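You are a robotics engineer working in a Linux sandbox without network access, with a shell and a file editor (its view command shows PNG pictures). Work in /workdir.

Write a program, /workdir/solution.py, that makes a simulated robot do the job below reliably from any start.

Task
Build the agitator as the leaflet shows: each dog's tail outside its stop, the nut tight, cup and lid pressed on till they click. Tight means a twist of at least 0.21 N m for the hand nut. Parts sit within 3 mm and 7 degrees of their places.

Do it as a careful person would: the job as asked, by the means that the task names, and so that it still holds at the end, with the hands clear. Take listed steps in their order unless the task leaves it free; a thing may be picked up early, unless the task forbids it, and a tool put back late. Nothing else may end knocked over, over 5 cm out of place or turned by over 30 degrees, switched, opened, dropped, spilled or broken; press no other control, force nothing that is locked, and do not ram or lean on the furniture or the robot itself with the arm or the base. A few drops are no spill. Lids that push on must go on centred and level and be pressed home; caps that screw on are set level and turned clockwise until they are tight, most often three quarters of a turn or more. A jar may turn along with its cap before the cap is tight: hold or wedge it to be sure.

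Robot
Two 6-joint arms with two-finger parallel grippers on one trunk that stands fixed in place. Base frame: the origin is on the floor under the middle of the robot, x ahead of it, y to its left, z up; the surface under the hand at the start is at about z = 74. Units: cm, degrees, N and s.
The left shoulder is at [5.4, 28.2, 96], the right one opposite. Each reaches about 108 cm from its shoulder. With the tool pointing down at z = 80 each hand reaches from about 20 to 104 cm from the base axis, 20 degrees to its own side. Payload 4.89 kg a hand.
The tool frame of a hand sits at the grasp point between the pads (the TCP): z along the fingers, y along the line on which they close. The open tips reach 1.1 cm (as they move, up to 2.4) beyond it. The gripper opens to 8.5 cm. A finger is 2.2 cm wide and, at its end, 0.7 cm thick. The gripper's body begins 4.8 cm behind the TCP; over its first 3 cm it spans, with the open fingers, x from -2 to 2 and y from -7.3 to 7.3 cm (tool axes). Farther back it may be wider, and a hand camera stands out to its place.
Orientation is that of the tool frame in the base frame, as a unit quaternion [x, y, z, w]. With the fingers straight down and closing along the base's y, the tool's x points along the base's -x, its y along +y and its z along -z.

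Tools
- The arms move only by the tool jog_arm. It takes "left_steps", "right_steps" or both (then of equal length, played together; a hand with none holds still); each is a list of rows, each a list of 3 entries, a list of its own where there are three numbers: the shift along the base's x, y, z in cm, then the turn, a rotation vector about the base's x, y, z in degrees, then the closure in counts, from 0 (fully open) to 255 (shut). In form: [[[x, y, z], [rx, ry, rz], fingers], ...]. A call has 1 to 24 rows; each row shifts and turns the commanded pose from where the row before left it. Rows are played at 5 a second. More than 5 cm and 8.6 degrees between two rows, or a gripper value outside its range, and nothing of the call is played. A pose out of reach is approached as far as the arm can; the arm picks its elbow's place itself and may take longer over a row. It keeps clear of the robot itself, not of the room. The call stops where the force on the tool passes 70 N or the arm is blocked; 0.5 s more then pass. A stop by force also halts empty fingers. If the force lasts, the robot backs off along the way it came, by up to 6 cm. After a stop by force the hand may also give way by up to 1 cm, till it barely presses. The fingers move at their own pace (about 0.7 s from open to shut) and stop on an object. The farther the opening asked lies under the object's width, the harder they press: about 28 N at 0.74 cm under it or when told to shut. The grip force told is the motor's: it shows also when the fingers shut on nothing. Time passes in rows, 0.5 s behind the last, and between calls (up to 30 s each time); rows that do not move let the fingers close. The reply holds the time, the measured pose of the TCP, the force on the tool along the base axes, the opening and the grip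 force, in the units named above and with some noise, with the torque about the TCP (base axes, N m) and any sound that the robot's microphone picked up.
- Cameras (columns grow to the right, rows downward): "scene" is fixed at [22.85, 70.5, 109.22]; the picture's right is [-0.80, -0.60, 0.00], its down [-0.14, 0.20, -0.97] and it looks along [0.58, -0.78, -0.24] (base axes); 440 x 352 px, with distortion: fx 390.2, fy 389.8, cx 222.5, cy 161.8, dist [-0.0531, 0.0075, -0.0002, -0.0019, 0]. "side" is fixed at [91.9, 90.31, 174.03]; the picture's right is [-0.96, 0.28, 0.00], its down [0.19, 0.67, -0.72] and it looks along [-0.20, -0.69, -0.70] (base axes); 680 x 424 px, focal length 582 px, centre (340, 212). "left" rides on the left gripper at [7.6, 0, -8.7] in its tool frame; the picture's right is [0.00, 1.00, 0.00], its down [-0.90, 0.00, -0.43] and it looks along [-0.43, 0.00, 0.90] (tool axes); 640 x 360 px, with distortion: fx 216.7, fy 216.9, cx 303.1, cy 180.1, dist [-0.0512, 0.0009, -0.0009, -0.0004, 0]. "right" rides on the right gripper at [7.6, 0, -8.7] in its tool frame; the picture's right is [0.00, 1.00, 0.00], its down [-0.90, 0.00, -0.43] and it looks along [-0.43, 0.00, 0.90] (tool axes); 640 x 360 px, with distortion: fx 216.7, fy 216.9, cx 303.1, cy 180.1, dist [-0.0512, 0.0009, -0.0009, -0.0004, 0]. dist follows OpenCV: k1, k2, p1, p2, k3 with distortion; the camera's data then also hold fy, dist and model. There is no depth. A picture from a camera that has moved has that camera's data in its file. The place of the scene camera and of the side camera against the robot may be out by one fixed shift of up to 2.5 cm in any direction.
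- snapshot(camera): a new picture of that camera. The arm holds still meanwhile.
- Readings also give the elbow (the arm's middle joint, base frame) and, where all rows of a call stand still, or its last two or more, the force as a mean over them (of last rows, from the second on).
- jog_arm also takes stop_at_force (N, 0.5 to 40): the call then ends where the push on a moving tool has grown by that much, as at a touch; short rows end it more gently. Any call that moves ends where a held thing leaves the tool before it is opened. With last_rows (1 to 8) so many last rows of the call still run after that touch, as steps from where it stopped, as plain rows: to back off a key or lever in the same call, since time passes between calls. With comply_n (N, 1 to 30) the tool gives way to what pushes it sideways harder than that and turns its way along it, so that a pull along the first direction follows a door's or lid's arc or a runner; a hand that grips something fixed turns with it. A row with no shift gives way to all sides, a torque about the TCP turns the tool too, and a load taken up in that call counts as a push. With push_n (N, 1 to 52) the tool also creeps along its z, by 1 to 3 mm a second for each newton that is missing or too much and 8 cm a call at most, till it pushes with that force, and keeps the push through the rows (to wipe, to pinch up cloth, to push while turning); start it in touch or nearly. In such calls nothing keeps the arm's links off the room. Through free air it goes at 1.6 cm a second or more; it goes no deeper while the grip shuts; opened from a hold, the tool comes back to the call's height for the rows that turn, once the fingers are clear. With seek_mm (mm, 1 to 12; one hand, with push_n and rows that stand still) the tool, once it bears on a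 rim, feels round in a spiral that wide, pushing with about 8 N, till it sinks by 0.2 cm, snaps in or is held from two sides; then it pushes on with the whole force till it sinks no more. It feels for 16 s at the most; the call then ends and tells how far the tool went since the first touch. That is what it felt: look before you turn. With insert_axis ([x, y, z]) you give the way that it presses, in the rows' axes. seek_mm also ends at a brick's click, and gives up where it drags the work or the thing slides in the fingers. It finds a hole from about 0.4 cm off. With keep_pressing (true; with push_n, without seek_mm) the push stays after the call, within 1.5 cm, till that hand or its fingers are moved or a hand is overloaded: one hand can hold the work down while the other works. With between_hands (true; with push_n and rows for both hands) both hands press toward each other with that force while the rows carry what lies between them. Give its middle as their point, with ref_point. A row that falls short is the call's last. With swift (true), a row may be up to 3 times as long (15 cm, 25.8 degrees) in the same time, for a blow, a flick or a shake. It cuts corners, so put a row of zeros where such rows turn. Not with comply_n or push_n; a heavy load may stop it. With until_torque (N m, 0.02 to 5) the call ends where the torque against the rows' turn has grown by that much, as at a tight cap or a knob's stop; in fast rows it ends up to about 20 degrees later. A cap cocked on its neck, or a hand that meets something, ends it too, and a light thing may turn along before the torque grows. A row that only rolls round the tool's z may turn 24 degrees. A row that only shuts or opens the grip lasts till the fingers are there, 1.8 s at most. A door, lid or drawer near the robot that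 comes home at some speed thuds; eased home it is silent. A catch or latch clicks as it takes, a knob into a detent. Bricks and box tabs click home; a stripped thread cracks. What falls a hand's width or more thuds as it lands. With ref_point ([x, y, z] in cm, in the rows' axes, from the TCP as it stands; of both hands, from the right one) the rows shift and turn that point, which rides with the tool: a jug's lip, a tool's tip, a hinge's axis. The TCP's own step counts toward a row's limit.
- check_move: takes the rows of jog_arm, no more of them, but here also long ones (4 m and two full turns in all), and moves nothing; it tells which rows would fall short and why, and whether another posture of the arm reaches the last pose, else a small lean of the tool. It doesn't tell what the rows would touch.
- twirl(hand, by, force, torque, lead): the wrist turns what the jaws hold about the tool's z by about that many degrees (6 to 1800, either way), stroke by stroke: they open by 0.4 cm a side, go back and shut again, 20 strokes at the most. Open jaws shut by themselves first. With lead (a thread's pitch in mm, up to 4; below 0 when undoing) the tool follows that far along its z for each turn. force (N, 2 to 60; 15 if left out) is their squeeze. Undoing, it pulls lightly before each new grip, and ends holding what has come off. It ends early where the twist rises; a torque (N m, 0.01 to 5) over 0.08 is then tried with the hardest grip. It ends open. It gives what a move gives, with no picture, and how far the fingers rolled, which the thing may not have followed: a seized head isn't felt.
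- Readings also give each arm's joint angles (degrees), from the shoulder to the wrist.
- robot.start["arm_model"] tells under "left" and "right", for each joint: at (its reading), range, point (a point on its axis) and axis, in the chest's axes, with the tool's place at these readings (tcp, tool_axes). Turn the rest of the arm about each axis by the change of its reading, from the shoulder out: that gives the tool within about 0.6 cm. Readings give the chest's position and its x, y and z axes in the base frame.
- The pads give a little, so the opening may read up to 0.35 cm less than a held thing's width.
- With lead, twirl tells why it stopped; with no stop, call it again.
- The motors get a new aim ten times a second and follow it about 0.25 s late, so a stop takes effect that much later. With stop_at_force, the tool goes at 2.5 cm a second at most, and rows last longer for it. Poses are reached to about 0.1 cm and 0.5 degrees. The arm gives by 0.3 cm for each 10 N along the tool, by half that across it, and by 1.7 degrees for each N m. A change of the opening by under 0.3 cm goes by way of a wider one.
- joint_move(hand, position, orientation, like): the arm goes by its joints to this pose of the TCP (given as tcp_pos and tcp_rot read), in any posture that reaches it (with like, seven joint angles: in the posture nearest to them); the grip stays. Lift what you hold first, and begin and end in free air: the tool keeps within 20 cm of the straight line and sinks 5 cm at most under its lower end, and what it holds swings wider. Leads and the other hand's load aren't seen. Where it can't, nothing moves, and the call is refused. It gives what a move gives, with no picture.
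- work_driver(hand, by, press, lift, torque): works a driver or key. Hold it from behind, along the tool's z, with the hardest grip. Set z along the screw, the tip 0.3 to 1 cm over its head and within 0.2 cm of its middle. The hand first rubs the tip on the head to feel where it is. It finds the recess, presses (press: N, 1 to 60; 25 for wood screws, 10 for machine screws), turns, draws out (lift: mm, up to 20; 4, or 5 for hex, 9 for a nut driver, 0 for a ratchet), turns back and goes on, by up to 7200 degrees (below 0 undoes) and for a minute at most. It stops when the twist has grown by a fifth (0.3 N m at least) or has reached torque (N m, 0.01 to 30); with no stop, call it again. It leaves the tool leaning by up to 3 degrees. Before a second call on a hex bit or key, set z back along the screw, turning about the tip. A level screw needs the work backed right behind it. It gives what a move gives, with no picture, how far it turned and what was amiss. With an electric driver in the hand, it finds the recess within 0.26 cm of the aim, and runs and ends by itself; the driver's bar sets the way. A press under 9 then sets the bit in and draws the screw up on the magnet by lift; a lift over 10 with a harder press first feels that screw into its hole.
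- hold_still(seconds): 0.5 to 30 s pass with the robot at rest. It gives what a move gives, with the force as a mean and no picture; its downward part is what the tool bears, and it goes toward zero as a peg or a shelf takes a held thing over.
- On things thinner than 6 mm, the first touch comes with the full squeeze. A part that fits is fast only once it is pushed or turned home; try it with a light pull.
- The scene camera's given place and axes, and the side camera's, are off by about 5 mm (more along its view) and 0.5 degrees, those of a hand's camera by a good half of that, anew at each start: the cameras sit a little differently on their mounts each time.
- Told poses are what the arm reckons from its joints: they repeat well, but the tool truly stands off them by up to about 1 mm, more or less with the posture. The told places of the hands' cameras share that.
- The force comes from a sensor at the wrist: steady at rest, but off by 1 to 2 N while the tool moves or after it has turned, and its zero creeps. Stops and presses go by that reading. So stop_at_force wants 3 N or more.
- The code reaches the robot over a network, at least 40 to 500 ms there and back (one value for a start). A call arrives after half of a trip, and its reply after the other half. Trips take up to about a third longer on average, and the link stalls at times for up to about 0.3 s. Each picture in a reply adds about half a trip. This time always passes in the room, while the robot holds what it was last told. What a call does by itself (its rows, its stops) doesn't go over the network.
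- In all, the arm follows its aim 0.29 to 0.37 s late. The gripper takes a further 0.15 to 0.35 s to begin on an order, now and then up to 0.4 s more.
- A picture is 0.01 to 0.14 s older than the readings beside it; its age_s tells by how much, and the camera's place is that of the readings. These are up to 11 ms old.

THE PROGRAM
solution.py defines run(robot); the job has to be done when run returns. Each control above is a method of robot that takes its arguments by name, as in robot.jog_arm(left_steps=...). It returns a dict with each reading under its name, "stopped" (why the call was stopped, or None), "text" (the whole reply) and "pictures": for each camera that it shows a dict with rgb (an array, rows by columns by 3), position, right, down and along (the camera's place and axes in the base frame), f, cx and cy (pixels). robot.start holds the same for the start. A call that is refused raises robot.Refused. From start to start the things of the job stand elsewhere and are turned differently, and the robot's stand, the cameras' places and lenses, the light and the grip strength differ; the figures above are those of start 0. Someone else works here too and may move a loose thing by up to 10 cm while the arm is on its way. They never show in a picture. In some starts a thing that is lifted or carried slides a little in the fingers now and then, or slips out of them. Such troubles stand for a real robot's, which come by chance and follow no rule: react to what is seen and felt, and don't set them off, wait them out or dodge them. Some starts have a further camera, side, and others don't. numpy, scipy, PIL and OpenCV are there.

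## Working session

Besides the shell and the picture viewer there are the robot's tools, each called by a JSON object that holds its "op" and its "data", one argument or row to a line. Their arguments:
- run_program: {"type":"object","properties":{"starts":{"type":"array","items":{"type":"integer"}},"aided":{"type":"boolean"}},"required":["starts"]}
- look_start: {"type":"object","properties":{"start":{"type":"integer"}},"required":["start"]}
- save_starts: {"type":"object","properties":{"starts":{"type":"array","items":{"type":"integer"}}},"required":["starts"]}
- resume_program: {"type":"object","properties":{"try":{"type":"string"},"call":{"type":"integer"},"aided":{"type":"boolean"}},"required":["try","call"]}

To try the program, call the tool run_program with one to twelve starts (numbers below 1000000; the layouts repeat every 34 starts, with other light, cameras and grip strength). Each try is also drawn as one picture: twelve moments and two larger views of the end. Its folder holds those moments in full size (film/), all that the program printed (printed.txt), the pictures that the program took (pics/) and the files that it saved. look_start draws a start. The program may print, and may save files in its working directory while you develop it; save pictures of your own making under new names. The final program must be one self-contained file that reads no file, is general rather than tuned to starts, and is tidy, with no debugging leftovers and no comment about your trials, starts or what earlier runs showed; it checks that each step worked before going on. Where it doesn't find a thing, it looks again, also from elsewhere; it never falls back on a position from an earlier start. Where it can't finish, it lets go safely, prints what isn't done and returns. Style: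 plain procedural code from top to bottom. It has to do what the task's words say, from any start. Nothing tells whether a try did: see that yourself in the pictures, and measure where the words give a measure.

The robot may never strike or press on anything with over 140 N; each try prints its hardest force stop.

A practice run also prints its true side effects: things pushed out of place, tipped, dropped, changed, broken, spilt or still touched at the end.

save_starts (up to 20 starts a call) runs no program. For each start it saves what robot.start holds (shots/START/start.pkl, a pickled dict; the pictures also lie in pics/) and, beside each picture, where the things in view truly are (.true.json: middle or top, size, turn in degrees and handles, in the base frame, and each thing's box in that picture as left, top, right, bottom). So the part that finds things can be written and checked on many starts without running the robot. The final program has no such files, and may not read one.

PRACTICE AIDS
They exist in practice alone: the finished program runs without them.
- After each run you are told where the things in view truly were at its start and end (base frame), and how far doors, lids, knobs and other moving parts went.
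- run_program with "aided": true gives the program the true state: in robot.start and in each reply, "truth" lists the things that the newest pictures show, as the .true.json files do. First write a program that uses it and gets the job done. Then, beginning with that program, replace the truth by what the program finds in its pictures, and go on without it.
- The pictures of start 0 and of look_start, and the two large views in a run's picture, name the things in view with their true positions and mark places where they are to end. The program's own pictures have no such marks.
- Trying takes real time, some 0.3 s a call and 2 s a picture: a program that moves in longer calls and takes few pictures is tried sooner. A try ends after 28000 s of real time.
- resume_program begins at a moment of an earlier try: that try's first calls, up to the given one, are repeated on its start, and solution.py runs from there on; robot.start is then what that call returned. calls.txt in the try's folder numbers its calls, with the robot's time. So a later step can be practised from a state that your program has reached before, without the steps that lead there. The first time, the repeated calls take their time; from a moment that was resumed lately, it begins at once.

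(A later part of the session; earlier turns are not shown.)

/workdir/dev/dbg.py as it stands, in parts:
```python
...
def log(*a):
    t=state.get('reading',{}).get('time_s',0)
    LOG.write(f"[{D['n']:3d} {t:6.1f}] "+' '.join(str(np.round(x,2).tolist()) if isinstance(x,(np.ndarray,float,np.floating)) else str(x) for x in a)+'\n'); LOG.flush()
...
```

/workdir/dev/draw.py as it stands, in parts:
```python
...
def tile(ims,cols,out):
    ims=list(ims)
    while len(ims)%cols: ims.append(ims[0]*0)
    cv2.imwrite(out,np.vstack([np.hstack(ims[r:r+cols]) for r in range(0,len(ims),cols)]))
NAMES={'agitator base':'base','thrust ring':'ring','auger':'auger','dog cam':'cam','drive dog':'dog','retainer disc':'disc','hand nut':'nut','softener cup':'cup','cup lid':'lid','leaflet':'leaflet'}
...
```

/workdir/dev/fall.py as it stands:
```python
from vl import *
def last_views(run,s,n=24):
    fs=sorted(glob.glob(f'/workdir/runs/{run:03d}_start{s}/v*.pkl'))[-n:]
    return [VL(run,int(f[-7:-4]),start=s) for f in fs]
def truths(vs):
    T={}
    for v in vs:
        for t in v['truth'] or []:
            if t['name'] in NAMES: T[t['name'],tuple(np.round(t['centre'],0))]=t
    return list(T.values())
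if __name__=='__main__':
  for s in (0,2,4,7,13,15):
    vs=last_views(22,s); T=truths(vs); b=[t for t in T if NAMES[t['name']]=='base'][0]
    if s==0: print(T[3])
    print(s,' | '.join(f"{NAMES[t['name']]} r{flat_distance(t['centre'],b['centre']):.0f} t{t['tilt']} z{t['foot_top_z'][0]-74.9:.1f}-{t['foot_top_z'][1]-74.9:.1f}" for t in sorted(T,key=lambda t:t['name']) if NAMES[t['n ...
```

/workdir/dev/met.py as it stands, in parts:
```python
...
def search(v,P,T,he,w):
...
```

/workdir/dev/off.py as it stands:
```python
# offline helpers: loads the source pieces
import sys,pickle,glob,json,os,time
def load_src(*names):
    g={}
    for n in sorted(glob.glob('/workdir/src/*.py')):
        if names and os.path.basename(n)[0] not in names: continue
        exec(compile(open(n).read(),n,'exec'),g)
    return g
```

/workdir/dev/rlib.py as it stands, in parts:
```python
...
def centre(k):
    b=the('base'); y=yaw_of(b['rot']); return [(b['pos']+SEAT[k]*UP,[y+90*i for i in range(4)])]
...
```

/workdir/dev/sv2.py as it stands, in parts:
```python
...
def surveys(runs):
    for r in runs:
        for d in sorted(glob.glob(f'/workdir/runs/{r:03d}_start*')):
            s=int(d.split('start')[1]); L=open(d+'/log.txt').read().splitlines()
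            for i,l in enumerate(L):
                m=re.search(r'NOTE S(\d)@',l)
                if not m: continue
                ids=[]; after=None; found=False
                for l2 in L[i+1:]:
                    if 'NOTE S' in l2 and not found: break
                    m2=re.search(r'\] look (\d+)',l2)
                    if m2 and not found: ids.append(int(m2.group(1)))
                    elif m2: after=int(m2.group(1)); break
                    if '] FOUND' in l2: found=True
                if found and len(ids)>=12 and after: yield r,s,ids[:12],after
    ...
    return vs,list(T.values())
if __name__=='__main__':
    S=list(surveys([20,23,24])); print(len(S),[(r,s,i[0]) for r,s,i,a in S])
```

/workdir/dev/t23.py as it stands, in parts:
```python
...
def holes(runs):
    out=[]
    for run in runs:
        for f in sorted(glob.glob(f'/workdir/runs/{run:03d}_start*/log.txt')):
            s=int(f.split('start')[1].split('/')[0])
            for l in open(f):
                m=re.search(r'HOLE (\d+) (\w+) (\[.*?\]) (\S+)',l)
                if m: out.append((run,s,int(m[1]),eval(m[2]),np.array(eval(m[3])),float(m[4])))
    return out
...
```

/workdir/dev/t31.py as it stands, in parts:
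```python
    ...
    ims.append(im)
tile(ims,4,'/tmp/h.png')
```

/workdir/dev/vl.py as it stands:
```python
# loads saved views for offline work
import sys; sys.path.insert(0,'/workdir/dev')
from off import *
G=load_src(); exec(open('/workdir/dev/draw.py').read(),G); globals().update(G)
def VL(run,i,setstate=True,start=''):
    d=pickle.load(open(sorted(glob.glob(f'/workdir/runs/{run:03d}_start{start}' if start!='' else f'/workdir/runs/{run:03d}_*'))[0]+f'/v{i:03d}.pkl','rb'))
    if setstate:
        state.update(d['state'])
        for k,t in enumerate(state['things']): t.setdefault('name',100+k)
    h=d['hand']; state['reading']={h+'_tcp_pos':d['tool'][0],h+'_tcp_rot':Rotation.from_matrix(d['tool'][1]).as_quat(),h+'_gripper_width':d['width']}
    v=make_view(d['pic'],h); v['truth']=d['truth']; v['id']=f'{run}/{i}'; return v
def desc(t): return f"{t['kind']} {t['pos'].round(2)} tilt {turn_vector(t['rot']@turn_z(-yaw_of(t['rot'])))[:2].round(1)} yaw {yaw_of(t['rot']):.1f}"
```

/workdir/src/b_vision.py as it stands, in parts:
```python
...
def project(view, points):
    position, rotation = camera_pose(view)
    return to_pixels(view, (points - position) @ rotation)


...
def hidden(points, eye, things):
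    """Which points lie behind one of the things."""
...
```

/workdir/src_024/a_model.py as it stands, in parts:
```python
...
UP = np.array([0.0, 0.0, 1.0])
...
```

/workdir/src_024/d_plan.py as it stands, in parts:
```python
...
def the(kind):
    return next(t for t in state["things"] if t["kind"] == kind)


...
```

{"op": "run_program", "data": {
  "starts": [0,1,2,3,4,6,7,8,10,12,13,15],
  "aided": true
}}

```text
start 0: the program ran to its end; ended at 381 s after 184 calls; force stops 0; side effects: none; picture: runs/025_start0/film.png
truly, at the start (base frame, cm): agitator base middle [82.8, -3.6, 86.8], turned -92.0 degrees; thrust ring middle [72.4, 15.2, 75.3], turned -92.0 degrees; auger middle [93.0, 27.3, 79.7], turned -91.0 degrees; dog cam middle [71.8, -27.4, 75.7], turned 166.0 degrees; drive dog middle [65.7, -33.7, 75.8], turned 94.0 degrees; drive dog middle [72.5, -41.2, 75.8], turned -54.0 degrees; drive dog middle [69.5, -34.5, 75.8], turned -10.0 degrees; drive dog middle [83.0, -47.0, 75.8], turned 165.0 degrees; retainer disc middle [71.1, 25.0, 76.0], turned 134.0 degrees; hand nut middle [72.1, 36.0, 75.7], turned 169.0 degrees; softener cup middle [86.3, -24.6, 79.1], turned 174.0 degrees; cup lid middle [84.9, -36.8, 76.1], turned 0.0 degrees
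truly, at the end (base frame, cm): agitator base middle [82.8, -3.6, 86.8], turned -92.0 degrees; thrust ring middle [82.8, -3.6, 84.8], turned -106.0 degrees; auger middle [82.8, -3.6, 90.1], turned -112.0 degrees; dog cam middle [82.8, -3.5, 94.7], turned 178.0 degrees; drive dog middle [81.6, -1.3, 95.1], turned 122.0 degrees; drive dog middle [84.4, -6.2, 95.2], turned 7.0 degrees; drive dog middle [93.3, -23.2, 75.8], turned -2.0 degrees; drive dog middle [80.1, -4.0, 95.2], turned 178.0 degrees; retainer disc middle [71.1, 25.0, 76.0], turned 134.0 degrees; hand nut middle [72.1, 36.0, 75.7], turned 169.0 degrees; softener cup middle [86.3, -24.6, 79.1], turned 174.0 degrees; cup lid middle [84.9, -36.8, 76.1], turned 0.0 degrees; agitator kit board middle [90.8, -3.8, 74.9], turned -92.0 degrees; leaflet middle [107.3, -26.8, 88.2], turned -92.0 degrees
| 0:ring S0@4 t-0.08 r40/24 x1 -0.48 m0.52 | 53:auger l25/8 x1 -0.07 m0.73 | 75:cam r15/6 x1 +0.00 m0.49 | 94:dog r10p/20 x1 -0.16 m0.57 [The agitator is built.] r15p/25 DROP dog r0.8 v044 (r2.9 z19.0 t91) (r2.8 z19.3 t0) r-10p/25 DROP dog r2.5 v050 (r3.0 z19.0 t91) (r2.8 z19.3 t0) r15p/24 DROP dog r0.3 v056 (r2.6 z18.8 t88) (r3.0 z19.0 t91) (r2.8 z19.3 t0)

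start 1: the program ran to its end; ended at 448 s after 200 calls; force stops 0; side effects: none; picture: runs/025_start1/film.png
truly, at the start (base frame, cm): agitator base middle [84.7, 0.4, 86.8], turned -89.0 degrees; thrust ring middle [73.5, 18.8, 75.3], turned -89.0 degrees; auger middle [87.5, 25.9, 79.7], turned 25.0 degrees; dog cam middle [71.9, -37.3, 75.7], turned 144.0 degrees; drive dog middle [90.5, -28.5, 75.8], turned -40.0 degrees; drive dog middle [83.3, -37.1, 75.8], turned 97.0 degrees; drive dog middle [66.7, -12.6, 75.8], turned -179.0 degrees; drive dog middle [80.4, -25.9, 75.8], turned -116.0 degrees; retainer disc middle [74.3, 28.8, 76.0], turned -89.0 degrees; hand nut middle [76.2, 38.2, 75.7], turned -113.0 degrees; softener cup middle [91.0, -20.0, 79.1], turned -89.0 degrees; cup lid middle [91.9, -39.6, 76.1], turned 93.0 degrees
truly, at the end (base frame, cm): agitator base middle [84.7, 0.4, 86.8], turned -89.0 degrees; thrust ring middle [84.7, 0.5, 84.8], turned -95.0 degrees; auger middle [84.7, 0.4, 90.1], turned 12.0 degrees; dog cam middle [84.6, 0.4, 94.7], turned -179.0 degrees; drive dog middle [98.3, 1.2, 75.5], turned 13.0 degrees; drive dog middle [83.7, 2.2, 95.4], turned 131.0 degrees; drive dog middle [82.3, 8.6, 76.2], turned -123.0 degrees; drive dog middle [81.9, -0.2, 95.2], turned -179.0 degrees; retainer disc middle [74.3, 28.8, 76.0], turned -89.0 degrees; hand nut middle [76.2, 38.2, 75.7], turned -113.0 degrees; softener cup middle [91.0, -20.0, 79.1], turned -89.0 degrees; cup lid middle [91.9, -39.6, 76.1], turned 93.0 degrees; agitator kit board middle [92.7, 0.5, 74.9], turned -89.0 degrees; leaflet middle [110.1, -21.7, 88.2], turned -89.0 degrees
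| 0:ring S0@4 t-0.17 l40/24 x1 -0.44 m0.53 | 57:auger l25/8 x1 -0.03 m0.78 | 76:cam r20/7 x1 +0.01 m0.49 | 95:dog r20p/24 x1 -0.22 m0.55 [The agitator is built.] r25/44 DROP dog r0.3 v044 (r2.0 z18.9 t65) (r2.9 z19.3 t0) r-20p/32 DROP dog r0.8 v050 (r2.2 z18.9 t66) (r8.7 z0.2 t97) (r2.9 z19.3 t0) r20/32R l20p/25 DROP dog r2.5 v058 (r13.8 z-0.3 t90) (r2.0 z19.0 t66) (r8.5 z0.3 t97) (r2.7 z19.4 t0)

start 2: the program ran to its end; ended at 463 s after 221 calls; force stops 0; side effects: none; picture: runs/025_start2/film.png
truly, at the start (base frame, cm): agitator base middle [78.7, -6.3, 86.8], turned -91.0 degrees; thrust ring middle [79.9, 36.0, 75.3], turned 143.0 degrees; auger middle [78.6, 16.9, 79.7], turned 37.0 degrees; dog cam middle [69.6, -29.5, 75.7], turned 37.0 degrees; drive dog middle [59.7, -37.3, 75.8], turned -21.0 degrees; drive dog middle [61.1, -31.4, 75.8], turned 44.0 degrees; drive dog middle [68.1, -37.5, 75.8], turned 136.0 degrees; drive dog middle [89.5, -24.0, 75.8], turned 157.0 degrees; retainer disc middle [64.6, 23.5, 76.0], turned -76.0 degrees; hand nut middle [80.8, 27.1, 75.7], turned -25.0 degrees; softener cup middle [66.4, -47.5, 79.1], turned 75.0 degrees; cup lid middle [82.6, -43.8, 76.1], turned 11.0 degrees
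truly, at the end (base frame, cm): agitator base middle [78.7, -6.3, 86.8], turned -91.0 degrees; thrust ring middle [78.6, -6.3, 84.8], turned 116.0 degrees; auger middle [78.6, -6.3, 90.1], turned 30.0 degrees; dog cam middle [78.6, -6.3, 94.7], turned 2.0 degrees; drive dog middle [78.0, -3.5, 95.2], turned 89.0 degrees; drive dog middle [80.4, -5.8, 95.6], turned -1.0 degrees; drive dog middle [82.3, -18.7, 75.2], turned 12.0 degrees; drive dog middle [75.5, -7.7, 95.7], turned -172.0 degrees; retainer disc middle [64.6, 23.5, 76.0], turned -76.0 degrees; hand nut middle [80.8, 27.1, 75.7], turned -25.0 degrees; softener cup middle [66.4, -47.5, 79.1], turned 75.0 degrees; cup lid middle [82.6, -43.8, 76.1], turned 11.0 degrees; agitator kit board middle [86.7, -6.5, 74.9], turned -91.0 degrees; leaflet middle [103.2, -29.4, 88.2], turned -91.0 degrees
| 0:ring S0@4 t-0.06 l40/24 x1 -0.40 m0.52 | 56:auger l20/6 [auger: auger slipped] S1@64 l20/6 x1 -0.04 m0.79 | 109:cam r0/3 x1 +0.02 m0.52 | 128:dog r5p/19 x1 +0.01 m0.49 [The agitator is built.] r5p/20 DROP dog r2.5 v058 (r2.9 z19.3 t0) (r12.9 z-1.0 t90) r10p/20 DROP dog r0.8 v064 (r2.9 z19.3 t0) (r1.9 z19.2 t22) (r12.9 z-1.0 t90) r20p/24 DROP dog r0.8 v070 (r2.9 z19.3 t0) (r1.8 z19.2 t22) (r12.9 z-1.0 t90) (r3.4 z19.3 t30)

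start 3: the program ran to its end; ended at 449 s after 189 calls; force stops 0; side effects: none; picture: runs/025_start3/film.png
truly, at the start (base frame, cm): agitator base middle [81.0, -0.5, 86.8], turned -85.0 degrees; thrust ring middle [73.4, 22.0, 75.3], turned 10.0 degrees; auger middle [83.6, 23.9, 79.7], turned 81.0 degrees; dog cam middle [70.7, -41.6, 75.7], turned -170.0 degrees; drive dog middle [75.6, -30.1, 75.8], turned -112.0 degrees; drive dog middle [74.5, -21.1, 75.8], turned -124.0 degrees; drive dog middle [70.4, -24.8, 75.8], turned -168.0 degrees; drive dog middle [68.7, -34.8, 75.8], turned 3.0 degrees; retainer disc middle [76.1, 44.2, 76.0], turned -133.0 degrees; hand nut middle [67.3, 39.5, 75.7], turned 79.0 degrees; softener cup middle [90.0, -23.3, 79.1], turned -73.0 degrees; cup lid middle [89.0, -42.7, 76.1], turned 68.0 degrees
truly, at the end (base frame, cm): agitator base middle [81.0, -0.5, 86.8], turned -85.0 degrees; thrust ring middle [81.0, -0.5, 84.8], turned -1.0 degrees; auger middle [81.0, -0.5, 90.1], turned 66.0 degrees; dog cam middle [80.9, -0.5, 94.7], turned -174.0 degrees; drive dog middle [95.4, -6.2, 75.8], turned -100.0 degrees; drive dog middle [78.3, -1.4, 95.2], turned -173.0 degrees; drive dog middle [80.0, -2.7, 95.3], turned 0.0 degrees; drive dog middle [81.4, 3.0, 95.4], turned 99.0 degrees; retainer disc middle [76.1, 44.2, 76.0], turned -133.0 degrees; hand nut middle [67.3, 39.5, 75.7], turned 79.0 degrees; softener cup middle [90.0, -23.3, 79.1], turned -73.0 degrees; cup lid middle [89.0, -42.7, 76.1], turned 68.0 degrees; agitator kit board middle [88.9, 0.2, 74.9], turned -85.0 degrees; leaflet middle [107.8, -20.8, 88.2], turned -85.0 degrees
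| 0:ring S0@4 t-0.02 l40/24 x1 -0.56 m0.56 | 55:auger l20/6 x1 -0.02 m0.79 | 75:cam r10/5 x1 +0.00 m0.49 | 95:dog r5p/20 x1 -0.16 m0.60 [The agitator is built.] r15p/22 DROP dog r1.5 v044 (r2.8 z19.3 t0) (r2.4 z18.9 t90) r15p/22 DROP dog r0.8 v050 (r2.8 z19.3 t0) (r2.3 z18.9 t90) (r3.7 z18.9 t60) r15p/23 DROP dog r1.5 v056 (r2.8 z19.3 t0) (r2.3 z18.9 t90) (r3.7 z18.9 t60)

start 4: the program ran to its end; ended at 483 s after 229 calls; force stops 0; side effects: none; picture: runs/025_start4/film.png
truly, at the start (base frame, cm): agitator base middle [80.8, 0.5, 86.8], turned -90.0 degrees; thrust ring middle [69.8, 19.1, 75.3], turned -90.0 degrees; auger middle [86.9, 20.8, 79.7], turned 26.0 degrees; dog cam middle [74.6, -23.0, 75.7], turned 34.0 degrees; drive dog middle [63.7, -37.9, 75.8], turned 42.0 degrees; drive dog middle [62.7, -14.9, 75.8], turned -14.0 degrees; drive dog middle [85.8, -30.0, 75.8], turned -122.0 degrees; drive dog middle [68.0, -35.6, 75.8], turned 0.0 degrees; retainer disc middle [87.0, 35.2, 76.0], turned -43.0 degrees; hand nut middle [75.1, 39.0, 75.7], turned -123.0 degrees; softener cup middle [86.7, -20.0, 79.1], turned -90.0 degrees; cup lid middle [80.3, -41.9, 76.1], turned 174.0 degrees
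truly, at the end (base frame, cm): agitator base middle [80.8, 0.5, 86.8], turned -90.0 degrees; thrust ring middle [80.8, 0.5, 84.8], turned -97.0 degrees; auger middle [80.8, 0.5, 90.1], turned 16.0 degrees; dog cam middle [80.7, 0.5, 94.7], turned 0.0 degrees; drive dog middle [79.0, 2.0, 95.3], turned 135.0 degrees; drive dog middle [83.4, 1.1, 95.2], turned -2.0 degrees; drive dog middle [78.0, -0.1, 95.2], turned 179.0 degrees; drive dog middle [86.6, 20.5, 75.2], turned 122.0 degrees; retainer disc middle [87.0, 35.2, 76.0], turned -43.0 degrees; hand nut middle [75.1, 39.0, 75.7], turned -123.0 degrees; softener cup middle [86.7, -20.0, 79.1], turned -90.0 degrees; cup lid middle [80.3, -41.9, 76.1], turned 174.0 degrees; agitator kit board middle [88.8, 0.5, 74.9], turned -90.0 degrees; leaflet middle [105.8, -22.0, 88.2], turned -90.0 degrees
| 0:ring S0@4 t-0.11 l40/24 x1 -0.50 m0.49 | 56:auger l20/6 x1 -0.05 m0.79 | 77:cam r15/6 x1 -0.04 m0.37 | 95:dog l15p/20 x1 -0.06 m0.53 | 125:dog r10p/21 [dog: dog is not where it was] S1@131 r10p/20 x1 -0.19 m0.58 [The agitator is built.] r15p/22 DROP dog r2.5 v066 (r2.6 z19.4 t0) (r2.9 z19.4 t0) r15p/22 DROP dog r1.5 v072 (r2.5 z18.8 t40) (r2.6 z19.4 t0) (r2.9 z19.4 t0)

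start 6: the program ran to its end; ended at 386 s after 179 calls; force stops 0; side effects: none; picture: runs/025_start6/film.png
truly, at the start (base frame, cm): agitator base middle [86.3, -6.4, 86.8], turned -85.0 degrees; thrust ring middle [70.5, 15.7, 75.3], turned 49.0 degrees; auger middle [95.2, 22.5, 79.7], turned -88.0 degrees; dog cam middle [79.4, -26.5, 75.7], turned -85.0 degrees; drive dog middle [76.1, -47.5, 75.8], turned -43.0 degrees; drive dog middle [98.8, -47.3, 75.8], turned 84.0 degrees; drive dog middle [70.7, -41.3, 75.8], turned 84.0 degrees; drive dog middle [68.8, -23.3, 75.8], turned 4.0 degrees; retainer disc middle [81.3, 36.0, 76.0], turned -112.0 degrees; hand nut middle [86.4, 17.2, 75.7], turned 17.0 degrees; softener cup middle [93.9, -26.3, 79.1], turned -85.0 degrees; cup lid middle [85.1, -43.4, 76.1], turned -108.0 degrees
truly, at the end (base frame, cm): agitator base middle [86.3, -6.4, 86.8], turned -86.0 degrees; thrust ring middle [86.3, -6.3, 84.8], turned 27.0 degrees; auger middle [86.3, -6.4, 90.1], turned -105.0 degrees; dog cam middle [86.3, -6.4, 94.7], turned -86.0 degrees; drive dog middle [85.2, -9.0, 95.2], turned -62.0 degrees; drive dog middle [84.1, -5.4, 95.2], turned 124.0 degrees; drive dog middle [83.4, -17.4, 75.6], turned -46.0 degrees; drive dog middle [88.7, -9.8, 95.3], turned -53.0 degrees; retainer disc middle [81.3, 36.0, 76.0], turned -112.0 degrees; hand nut middle [86.4, 17.2, 75.7], turned 17.0 degrees; softener cup middle [93.9, -26.3, 79.1], turned -85.0 degrees; cup lid middle [85.1, -43.4, 76.1], turned -108.0 degrees; agitator kit board middle [94.3, -5.7, 74.9], turned -85.0 degrees; leaflet middle [113.1, -26.8, 88.2], turned -85.0 degrees
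| 0:ring S0@4 t-0.07 r40/24 x1 -0.51 m0.56 | 55:auger l30/15 x1 +0.02 m0.74 | 75:cam r15/5 x1 -0.03 m0.51 [The agitator is built.] r15p/24 DROP dog r1.5 v035 (r11.3 z-0.9 t68) r10p/26 DROP dog r0.3 v041 (r2.8 z19.4 t180) (r11.3 z-0.9 t68) r-20p/26 DROP dog r1.5 v047 (r2.8 z19.4 t180) (r11.3 z-0.9 t68) (r4.1 z19.1 t90) r30/42 DROP dog r2.5 v053 (r2.8 z19.4 t180) (r2.5 z19.4 t0) (r11.3 z-0.9 t68) (r4.0 z19.1 t90)

start 7: the program ran to its end; ended at 682 s after 310 calls; force stops 0; side effects: none; picture: runs/025_start7/film.png
truly, at the start (base frame, cm): agitator base middle [83.8, -1.8, 86.8], turned -90.0 degrees; thrust ring middle [82.5, 36.1, 75.3], turned 147.0 degrees; auger middle [85.8, 23.8, 79.7], turned 93.0 degrees; dog cam middle [72.4, -42.3, 75.7], turned -73.0 degrees; drive dog middle [72.2, -21.7, 75.8], turned 140.0 degrees; drive dog middle [66.0, -20.0, 75.8], turned 9.0 degrees; drive dog middle [83.6, -45.3, 75.8], turned 117.0 degrees; drive dog middle [74.9, -30.8, 75.8], turned -68.0 degrees; retainer disc middle [70.0, 35.6, 76.0], turned -33.0 degrees; hand nut middle [75.7, 24.1, 75.7], turned -176.0 degrees; softener cup middle [89.8, -22.3, 79.1], turned -90.0 degrees; cup lid middle [89.2, -35.3, 76.1], turned -90.0 degrees
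truly, at the end (base frame, cm): agitator base middle [83.8, -1.8, 86.8], turned -90.0 degrees; thrust ring middle [83.8, -1.7, 84.8], turned 174.0 degrees; auger middle [88.2, 19.3, 79.4], turned 172.0 degrees; dog cam middle [72.5, -42.3, 75.7], turned -73.0 degrees; drive dog middle [67.9, -30.3, 75.5], turned 93.0 degrees; drive dog middle [65.6, -52.6, 74.3], turned 21.0 degrees; drive dog middle [66.9, -39.1, 75.8], turned 87.0 degrees; drive dog middle [70.0, -48.0, 74.9], turned 142.0 degrees; retainer disc middle [70.0, 35.6, 76.0], turned -33.0 degrees; hand nut middle [75.7, 24.1, 75.7], turned -176.0 degrees; softener cup middle [89.8, -22.3, 79.1], turned -90.0 degrees; cup lid middle [89.2, -35.3, 76.1], turned -90.0 degrees; agitator kit board middle [91.8, -1.8, 74.9], turned -90.0 degrees; leaflet middle [108.8, -24.3, 88.2], turned -90.0 degrees
| 0:ring S0@4 t-0.13 l40/25 x1 -0.51 m0.47 | 55:auger l25/8 [auger: auger slipped] S1@64 ODD{('auger',(88.2,19.3,79.4)):91} m0.22! [auger: no auger is to be seen on board] S2@90 ODD{('auger',(88.2,19.3,79.4)):91} m0.22! [auger: no auger is to be seen on board] S3@117 ODD{('auger',(88.2,19.3,79.4)):91} m0.24! [auger: no auger is to be seen on board] S4@144 ODD{('auger',(88.2,19.3,79.4)):91} m0.21! [auger: no auger is to be seen on board] S5@171 ODD{('auger',(88.2,19.3,79.4)):91} m0.22! [auger: no auger is to be seen on board] S6@198 ODD{('auger',(88.2,19.3,79.4)):91} m0.22! [auger: no auger is to be seen on board] [Not done: auger, cam] r0/0 DROP dog r1.5 v098  r0/1 DROP dog r0.8 v104  r0/1 DROP dog r0.3 v110  r0/2 DROP dog r0.8 v116

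start 8: the program ran to its end; ended at 402 s after 186 calls; force stops 0; side effects: none; picture: runs/025_start8/film.png
truly, at the start (base frame, cm): agitator base middle [86.7, -7.3, 86.8], turned -87.0 degrees; thrust ring middle [89.3, 15.4, 75.3], turned 177.0 degrees; auger middle [91.8, 26.1, 79.7], turned -93.0 degrees; dog cam middle [79.3, -27.2, 75.7], turned -87.0 degrees; drive dog middle [72.4, -45.0, 75.8], turned 105.0 degrees; drive dog middle [90.4, -50.5, 75.8], turned 110.0 degrees; drive dog middle [70.7, -24.4, 75.8], turned -162.0 degrees; drive dog middle [81.7, -44.0, 75.8], turned -173.0 degrees; retainer disc middle [69.4, 21.2, 76.0], turned 84.0 degrees; hand nut middle [80.3, 29.2, 75.7], turned -160.0 degrees; softener cup middle [93.8, -27.4, 79.1], turned -87.0 degrees; cup lid middle [93.4, -39.4, 76.1], turned -166.0 degrees
truly, at the end (base frame, cm): agitator base middle [86.7, -7.3, 86.8], turned -87.0 degrees; thrust ring middle [86.6, -7.2, 84.8], turned 149.0 degrees; auger middle [86.6, -7.3, 90.1], turned -116.0 degrees; dog cam middle [86.6, -7.3, 94.7], turned -87.0 degrees; drive dog middle [88.6, -9.0, 95.2], turned -93.0 degrees; drive dog middle [85.8, -10.3, 95.2], turned -83.0 degrees; drive dog middle [85.9, -4.6, 95.2], turned 94.0 degrees; drive dog middle [83.9, -8.0, 95.2], turned -176.0 degrees; retainer disc middle [69.4, 21.2, 76.0], turned 84.0 degrees; hand nut middle [80.3, 29.2, 75.7], turned -160.0 degrees; softener cup middle [93.8, -27.4, 79.1], turned -87.0 degrees; cup lid middle [93.4, -39.4, 76.1], turned -166.0 degrees; agitator kit board middle [94.7, -6.8, 74.9], turned -87.0 degrees; leaflet middle [113.0, -28.3, 88.2], turned -87.0 degrees
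| 0:ring S0@4 t-0.13 l40/25 x1 -0.53 m0.58 | 54:auger l35/17 x1 -0.03 m0.77 | 74:cam r15/5 x1 +0.03 m0.34 | 93:dog r15p/21 x1 -0.16 m0.48 | 122:dog r-20p/27 x1 -0.04 m0.49 [The agitator is built.] r20p/36 DROP dog r1.5 v049 (r3.2 z19.4 t0) (r2.8 z19.4 t0) (r2.8 z19.4 t0) r20p/26 DROP dog r0.8 v055 (r2.6 z19.4 t80) (r3.1 z19.4 t0) (r2.8 z19.4 t0) (r2.8 z19.4 t0)

start 10: the program ran to its end; ended at 699 s after 306 calls; force stops 0; side effects: none; picture: runs/025_start10/film.png
truly, at the start (base frame, cm): agitator base middle [81.1, -5.3, 86.8], turned -93.0 degrees; thrust ring middle [72.4, 31.3, 75.3], turned -50.0 degrees; auger middle [94.1, 15.0, 79.7], turned 120.0 degrees; dog cam middle [67.8, -24.9, 75.7], turned 16.0 degrees; drive dog middle [61.4, -38.9, 75.8], turned 88.0 degrees; drive dog middle [78.9, -25.0, 75.8], turned 166.0 degrees; drive dog middle [83.8, -36.3, 75.8], turned -149.0 degrees; drive dog middle [83.0, -47.7, 75.8], turned 176.0 degrees; retainer disc middle [92.1, 27.5, 76.0], turned 71.0 degrees; hand nut middle [75.3, 21.3, 75.7], turned 180.0 degrees; softener cup middle [87.4, -28.2, 79.1], turned 5.0 degrees; cup lid middle [73.7, -40.8, 76.1], turned 1.0 degrees
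truly, at the end (base frame, cm): agitator base middle [81.1, -5.3, 86.8], turned -93.0 degrees; thrust ring middle [81.1, -5.3, 84.8], turned -71.0 degrees; auger middle [81.1, -5.3, 90.1], turned 108.0 degrees; dog cam middle [81.1, -5.3, 94.7], turned -2.0 degrees; drive dog middle [83.8, -4.8, 95.2], turned -5.0 degrees; drive dog middle [81.6, -8.0, 95.2], turned -90.0 degrees; drive dog middle [72.0, -22.6, 75.8], turned -168.0 degrees; drive dog middle [78.3, -6.7, 95.5], turned -16.0 degrees; retainer disc middle [92.1, 27.5, 76.0], turned 71.0 degrees; hand nut middle [75.3, 21.3, 75.7], turned 180.0 degrees; softener cup middle [87.4, -28.2, 79.1], turned 5.0 degrees; cup lid middle [73.7, -40.8, 76.1], turned 1.0 degrees; agitator kit board middle [89.1, -5.8, 74.9], turned -93.0 degrees; leaflet middle [104.8, -29.3, 88.2], turned -93.0 degrees
| 0:ring S0@4 t-0.07 l40/24 x1 -0.46 m0.54 | 55:auger l30/12 [auger: auger is not where it was] S1@60 l25/8 x1 -0.01 m0.77 | 106:cam r10/4 x1 -0.02 m0.41 | 125:dog id0.37 h-71.92 r5p/19 x1 +0.00 m0.55 | 154:dog r10p/22 [dog: dog slipped] S1@164 il0.21 [dog: a dog is not where it was] S2@199 r20p/25 x4 -0.12 m0.59 [The agitator is built.] r25p/26 DROP dog r1.5 v095 (r2.7 z19.3 t0) (r2.7 z19.3 t0) r5p/18 DROP dog r1.5 v101 (r2.7 z19.3 t0) (r2.7 z19.3 t0) (r3.1 z19.0 t129)

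start 12: the program ran to its end; ended at 466 s after 220 calls; force stops 0; side effects: none; picture: runs/025_start12/film.png
truly, at the start (base frame, cm): agitator base middle [78.7, 5.9, 86.8], turned -92.0 degrees; thrust ring middle [72.0, 48.5, 75.3], turned -51.0 degrees; auger middle [84.0, 41.6, 79.7], turned -16.0 degrees; dog cam middle [69.4, -13.2, 75.7], turned -92.0 degrees; drive dog middle [66.2, -28.2, 75.8], turned 164.0 degrees; drive dog middle [81.6, -24.2, 75.8], turned -19.0 degrees; drive dog middle [75.8, -22.2, 75.8], turned 10.0 degrees; drive dog middle [61.9, -24.1, 75.8], turned 84.0 degrees; retainer disc middle [69.3, 39.0, 76.0], turned 170.0 degrees; hand nut middle [63.1, 24.4, 75.7], turned 50.0 degrees; softener cup middle [83.9, -14.8, 79.1], turned -92.0 degrees; cup lid middle [77.7, -37.1, 76.1], turned -111.0 degrees
truly, at the end (base frame, cm): agitator base middle [78.7, 5.9, 86.8], turned -92.0 degrees; thrust ring middle [78.8, 6.0, 84.8], turned -85.0 degrees; auger middle [78.7, 5.9, 90.1], turned -40.0 degrees; dog cam middle [78.7, 5.9, 94.7], turned -93.0 degrees; drive dog middle [76.0, 7.5, 95.4], turned 132.0 degrees; drive dog middle [79.2, 3.2, 95.2], turned -91.0 degrees; drive dog middle [83.4, 24.8, 75.2], turned -24.0 degrees; drive dog middle [77.6, 8.0, 95.7], turned 68.0 degrees; retainer disc middle [69.3, 39.0, 76.0], turned 170.0 degrees; hand nut middle [63.1, 24.4, 75.7], turned 50.0 degrees; softener cup middle [83.9, -14.8, 79.1], turned -92.0 degrees; cup lid middle [77.7, -37.1, 76.1], turned -111.0 degrees; agitator kit board middle [86.7, 5.6, 74.9], turned -92.0 degrees; leaflet middle [102.9, -17.6, 88.2], turned -92.0 degrees
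| 0:ring S0@4 t-0.09 l40/24 x1 -0.42 m0.43 | 57:auger l20/6 x1 -0.03 m0.77 | 79:cam l10/4 [cam: cam is not where it was] S1@84 l0/3 x1 -0.04 m0.57 [The agitator is built.] r15p/22 DROP dog r1.5 v049 (r3.3 z19.1 t73) r20p/23 DROP dog r2.5 v055 (r3.4 z19.1 t73) r20p/24 DROP dog r0.8 v061 (r3.3 z19.1 t90) (r2.5 z19.2 t34) r15p/31 DROP dog r0.3 v067 (r3.3 z19.1 t90) (r2.6 z19.3 t0) (r2.5 z19.2 t34)

start 13: the program ran to its end; ended at 503 s after 211 calls; force stops 0; side effects: none; picture: runs/025_start13/film.png
truly, at the start (base frame, cm): agitator base middle [81.4, 2.2, 86.8], turned -91.0 degrees; thrust ring middle [70.0, 35.9, 75.3], turned 134.0 degrees; auger middle [92.2, 26.1, 79.7], turned -25.0 degrees; dog cam middle [68.1, -28.9, 75.7], turned -172.0 degrees; drive dog middle [89.5, -27.8, 75.8], turned -29.0 degrees; drive dog middle [63.6, -5.9, 75.8], turned -143.0 degrees; drive dog middle [62.2, -20.1, 75.8], turned 28.0 degrees; drive dog middle [80.0, -30.7, 75.8], turned 126.0 degrees; retainer disc middle [90.1, 37.8, 76.0], turned -12.0 degrees; hand nut middle [79.0, 25.1, 75.7], turned -135.0 degrees; softener cup middle [80.0, -21.9, 79.1], turned 105.0 degrees; cup lid middle [85.9, -40.6, 76.1], turned -97.0 degrees; agitator kit board middle [89.4, 2.1, 74.9], turned -91.0 degrees
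truly, at the end (base frame, cm): agitator base middle [81.4, 2.2, 86.8], turned -91.0 degrees; thrust ring middle [81.4, 2.2, 84.8], turned 153.0 degrees; auger middle [81.4, 2.2, 90.1], turned -39.0 degrees; dog cam middle [81.4, 2.3, 94.7], turned 178.0 degrees; drive dog middle [75.5, -6.8, 76.0], turned 92.0 degrees; drive dog middle [82.5, -1.1, 95.4], turned -57.0 degrees; drive dog middle [84.8, 3.3, 95.3], turned 52.0 degrees; drive dog middle [73.6, 15.0, 75.5], turned -157.0 degrees; retainer disc middle [90.1, 37.8, 76.0], turned -12.0 degrees; hand nut middle [79.0, 25.1, 75.7], turned -135.0 degrees; softener cup middle [80.0, -21.9, 79.1], turned 105.0 degrees; cup lid middle [85.9, -40.6, 76.1], turned -97.0 degrees; agitator kit board middle [89.4, 2.1, 74.9], turned -91.0 degrees; leaflet middle [106.1, -20.8, 88.2], turned -91.0 degrees
| 0:ring S0@4 t-0.09 l40/26 x1 -0.48 m0.48 | 56:auger l20/6 x1 -0.01 m0.77 | 76:cam r15/6 x1 +0.02 m0.41 [The agitator is built.] l15p/21 DROP dog r1.5 v035 (r3.6 z19.1 t93) r15p/21 DROP dog r0.8 v041 (r3.5 z19.0 t65) (r3.5 z19.1 t93) r20p/26 DROP dog r2.5 v047 (r3.4 z19.0 t65) (r3.6 z19.1 t93) r0/38R l15p/21 [dog slipped] S1@186 ODD{('dog',(75.5,-6.8,76.0)):79,('dog',(73.6,15.0,75.5)):90}

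start 15: the program ran to its end; ended at 400 s after 182 calls; force stops 0; side effects: none; picture: runs/025_start15/film.png
truly, at the start (base frame, cm): agitator base middle [85.6, -4.0, 86.8], turned -94.0 degrees; thrust ring middle [89.4, 16.8, 75.3], turned -121.0 degrees; auger middle [95.8, 28.3, 79.7], turned 43.0 degrees; dog cam middle [75.5, -23.9, 75.7], turned 162.0 degrees; drive dog middle [74.5, -42.6, 75.8], turned 167.0 degrees; drive dog middle [80.5, -43.3, 75.8], turned 170.0 degrees; drive dog middle [69.6, -42.1, 75.8], turned -165.0 degrees; drive dog middle [86.0, -45.7, 75.8], turned -176.0 degrees; retainer disc middle [74.1, 23.8, 76.0], turned 122.0 degrees; hand nut middle [80.3, 38.5, 75.7], turned -71.0 degrees; softener cup middle [90.0, -24.9, 79.1], turned -94.0 degrees; cup lid middle [88.5, -37.8, 76.1], turned -94.0 degrees
truly, at the end (base frame, cm): agitator base middle [85.6, -4.0, 86.8], turned -94.0 degrees; thrust ring middle [85.7, -4.0, 84.8], turned -134.0 degrees; auger middle [85.6, -4.0, 90.1], turned 24.0 degrees; dog cam middle [85.6, -4.0, 94.7], turned 176.0 degrees; drive dog middle [83.5, -5.6, 95.1], turned -139.0 degrees; drive dog middle [82.4, -3.1, 95.2], turned 172.0 degrees; drive dog middle [84.6, -7.7, 95.3], turned -135.0 degrees; drive dog middle [82.5, -4.4, 95.7], turned 160.0 degrees; retainer disc middle [74.1, 23.8, 76.0], turned 122.0 degrees; hand nut middle [80.3, 38.5, 75.7], turned -71.0 degrees; softener cup middle [90.0, -24.9, 79.1], turned -94.0 degrees; cup lid middle [88.5, -37.8, 76.1], turned -94.0 degrees; agitator kit board middle [93.6, -4.6, 74.9], turned -94.0 degrees; leaflet middle [108.9, -28.3, 88.2], turned -94.0 degrees
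| 0:ring S0@4 t-0.13 l40/24 x1 -0.46 m0.55 | 55:auger l30/12 x1 -0.01 m0.76 | 75:cam r20/7 x1 +0.02 m0.46 [The agitator is built.] r15p/22 DROP dog r0.3 v035 (r3.8 z19.3 t72) r15p/22 DROP dog r2.5 v041 (r3.8 z19.3 t72) (r3.8 z19.2 t86) r15p/22 DROP dog r0.8 v047 (r2.6 z18.8 t99) (r3.8 z19.3 t66) (r3.8 z19.2 t85) r15p/27 DROP dog r0.3 v053 (r2.6 z18.8 t99) (r3.3 z19.4 t2) (r3.8 z19.2 t85) (r3.1 z19.5 t18)
```

```bash
cd /workdir && cat > dev/st.py <<'EOF'
from vl import *
import re
def drops(run=25):
    for d in sorted(glob.glob(f'/workdir/runs/{run:03d}_start*'),key=lambda d:int(d.split('start')[1])):
        s=int(d.split('start')[1])
        if s==7: continue
        for l in open(d+'/log.txt'):
            m=re.search(r'NOTE DROP (\w+) r\S+ v(\d+)(.*)',l)
            if m: yield s,int(m.group(2)),m.group(3)
def crop(v,centre,half=70,sc=2):
    img=v['lens']['rgb'][:,:,::-1].astype(np.float32); c=project(v,centre[None])[0]
    x0=int(np.clip(c[0]-half,0,640-2*half)); y0=int(np.clip(c[1]-half,0,360-2*half))
    img=img[y0:y0+2*half,x0:x0+2*half]; img=(255*np.clip(img/np.percentile(img,99.5),0,1)**.7).astype(np.uint8)
    return cv2.resize(img,None,fx=sc,fy=sc,interpolation=cv2.INTER_CUBIC),(x0,y0)
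if __name__=='__main__':
    ims=[]; last={}
    for s,i,txt in drops():
        v=VL(25,i,start=s); im,_=crop(v,the('base')['pos']+20*UP,70,1.5); cv2.putText(im,f'{s}/{i}',(3,14),0,.5,(0,255,255),1); ims.append(im)
    tile(ims,7,'/tmp/h.png')
EOF
cd dev && python st.py
```

```text
(no output)
```

View /tmp/h.png

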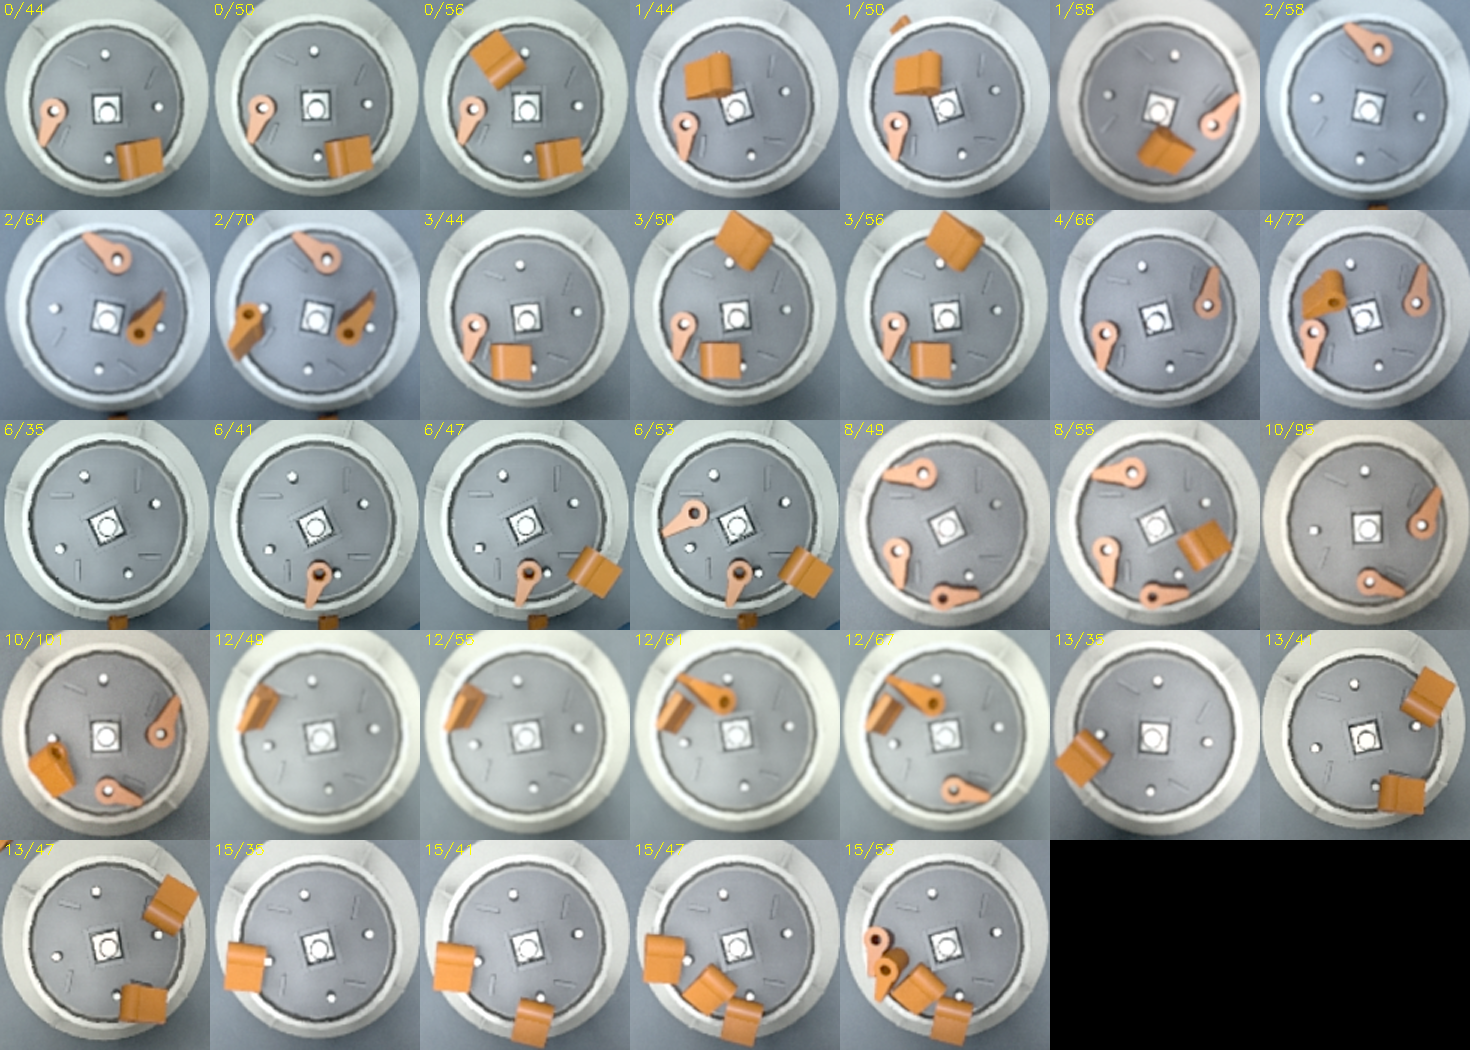

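```bash
cd /workdir/dev && python fall.py | tail -6; cat > t35.py <<'EOF'
from fall import *
from st import crop
ims=[]
for s in (0,2,4,7,13,15):
    vs=last_views(22,s); T=truths(vs)
    for t in sorted(T,key=lambda t:t['name']):
        k=NAMES[t['name']]
        if k in('base','leaflet','dog','cam') or t['tilt']<30 or t['centre'][2]<70: continue
        c=np.array(t['centre']); o=[]
        for v in vs:
            px=project(v,c[None])[0]
            if 50<px[0]<590 and 40<px[1]<320 and v['free'][int(px[1]),int(px[0])]>0 and not hidden(c[None],v['pos'],[the('base')])[0]: o.append((np.linalg.norm(v['pos']-c),v))
        o.sort(key=lambda x:x[0])
        for d,v in o[:1]+o[2:3]:
            half={'nut':21,'disc':35,'lid':42}.get(k,70); im,_=crop(v,c,half,105/half); im=cv2.resize(im,(210,210)); cv2.putText(im,f"{s} {k} {t['tilt']}",(3,14),0,.5,(0,255,255),1); ims.append(im)
tile(ims,8,'/tmp/h.png')
EOF
python t35.py
```

```text
0 auger r25 t91 z-1.9-10.9 | auger r25 t90 z-1.7-10.6 | lid r12 t176 z-0.4-3.0 | cam r16 t0 z0.0-1.6 | dog r15 t76 z-0.9-2.0 | dog r11 t90 z-0.4-1.5 | dog r18 t180 z0.0-1.8 | dog r14 t0 z0.0-1.8 | dog r12 t90 z-0.4-1.5 | nut r13 t180 z0.0-1.6 | disc r15 t0 z0.0-2.2 | cup r34 t90 z-1.1-10.6 | ring r19 t0 z0.0-0.9
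2 auger r24 t76 z-2.0-10.7 | lid r19 t0 z0.0-2.4 | cam r15 t0 z0.0-1.6 | dog r16 t90 z-0.9-1.6 | dog r13 t90 z-0.3-1.5 | dog r12 t90 z-0.3-1.5 | dog r18 t90 z-0.2-2.5 | nut r12 t2 z0.0-1.7 | disc r15 t0 z0.0-2.2 | cup r29 t90 z-0.7-10.2 | ring r12 t7 z-0.2-1.7
4 auger r40 t180 z0.0-9.7 | lid r20 t179 z-0.1-2.5 | cam r16 t0 z0.0-1.6 | dog r12 t87 z-0.5-2.0 | dog r20 t180 z0.0-1.8 | dog r12 t90 z-0.3-1.5 | dog r14 t90 z-0.9-1.6 | nut r7 t174 z0.7-2.7 | disc r13 t0 z0.0-2.2 | cup r22 t90 z-1.4-10.9 | ring r15 t0 z0.0-0.9
7 auger r17 t1 z0.0-9.8 | lid r30 t180 z0.0-2.4 | cam r17 t0 z0.0-1.6 | dog r16 t90 z-0.9-1.6 | dog r19 t0 z0.0-1.8 | dog r14 t180 z0.0-1.8 | dog r35 t90 z-0.9-1.6 | nut r18 t180 z0.0-1.6 | disc r21 t173 z-0.4-2.8 | cup r28 t90 z-1.7-11.2 | ring r11 t9 z-0.2-1.9
13 auger r25 t75 z-1.9-10.6 | lid r10 t13 z-0.5-4.8 | cam r15 t0 z0.0-1.6 | dog r28 t0 z0.0-1.8 | dog r19 t180 z0.0-1.8 | dog r27 t90 z-0.3-1.5 | dog r33 t0 z0.0-1.8 | nut r12 t0 z0.0-1.6 | disc r13 t9 z-0.5-2.9 | cup r18 t7 z-0.2-9.8 | ring r16 t0 z0.0-0.9
15 auger r30 t88 z-2.2-11.1 | lid r14 t44 z-1.0-8.5 | cam r16 t0 z0.0-1.6 | dog r14 t90 z-0.9-1.6 | dog r15 t90 z-0.9-1.6 | dog r33 t0 z0.0-1.8 | dog r18 t90 z-0.9-1.6 | nut r15 t0 z0.0-1.6 | disc r14 t18 z-1.1-3.8 | cup r23 t0 z0.0-8.5 | ring r10 t8 z0.1-2.0
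```

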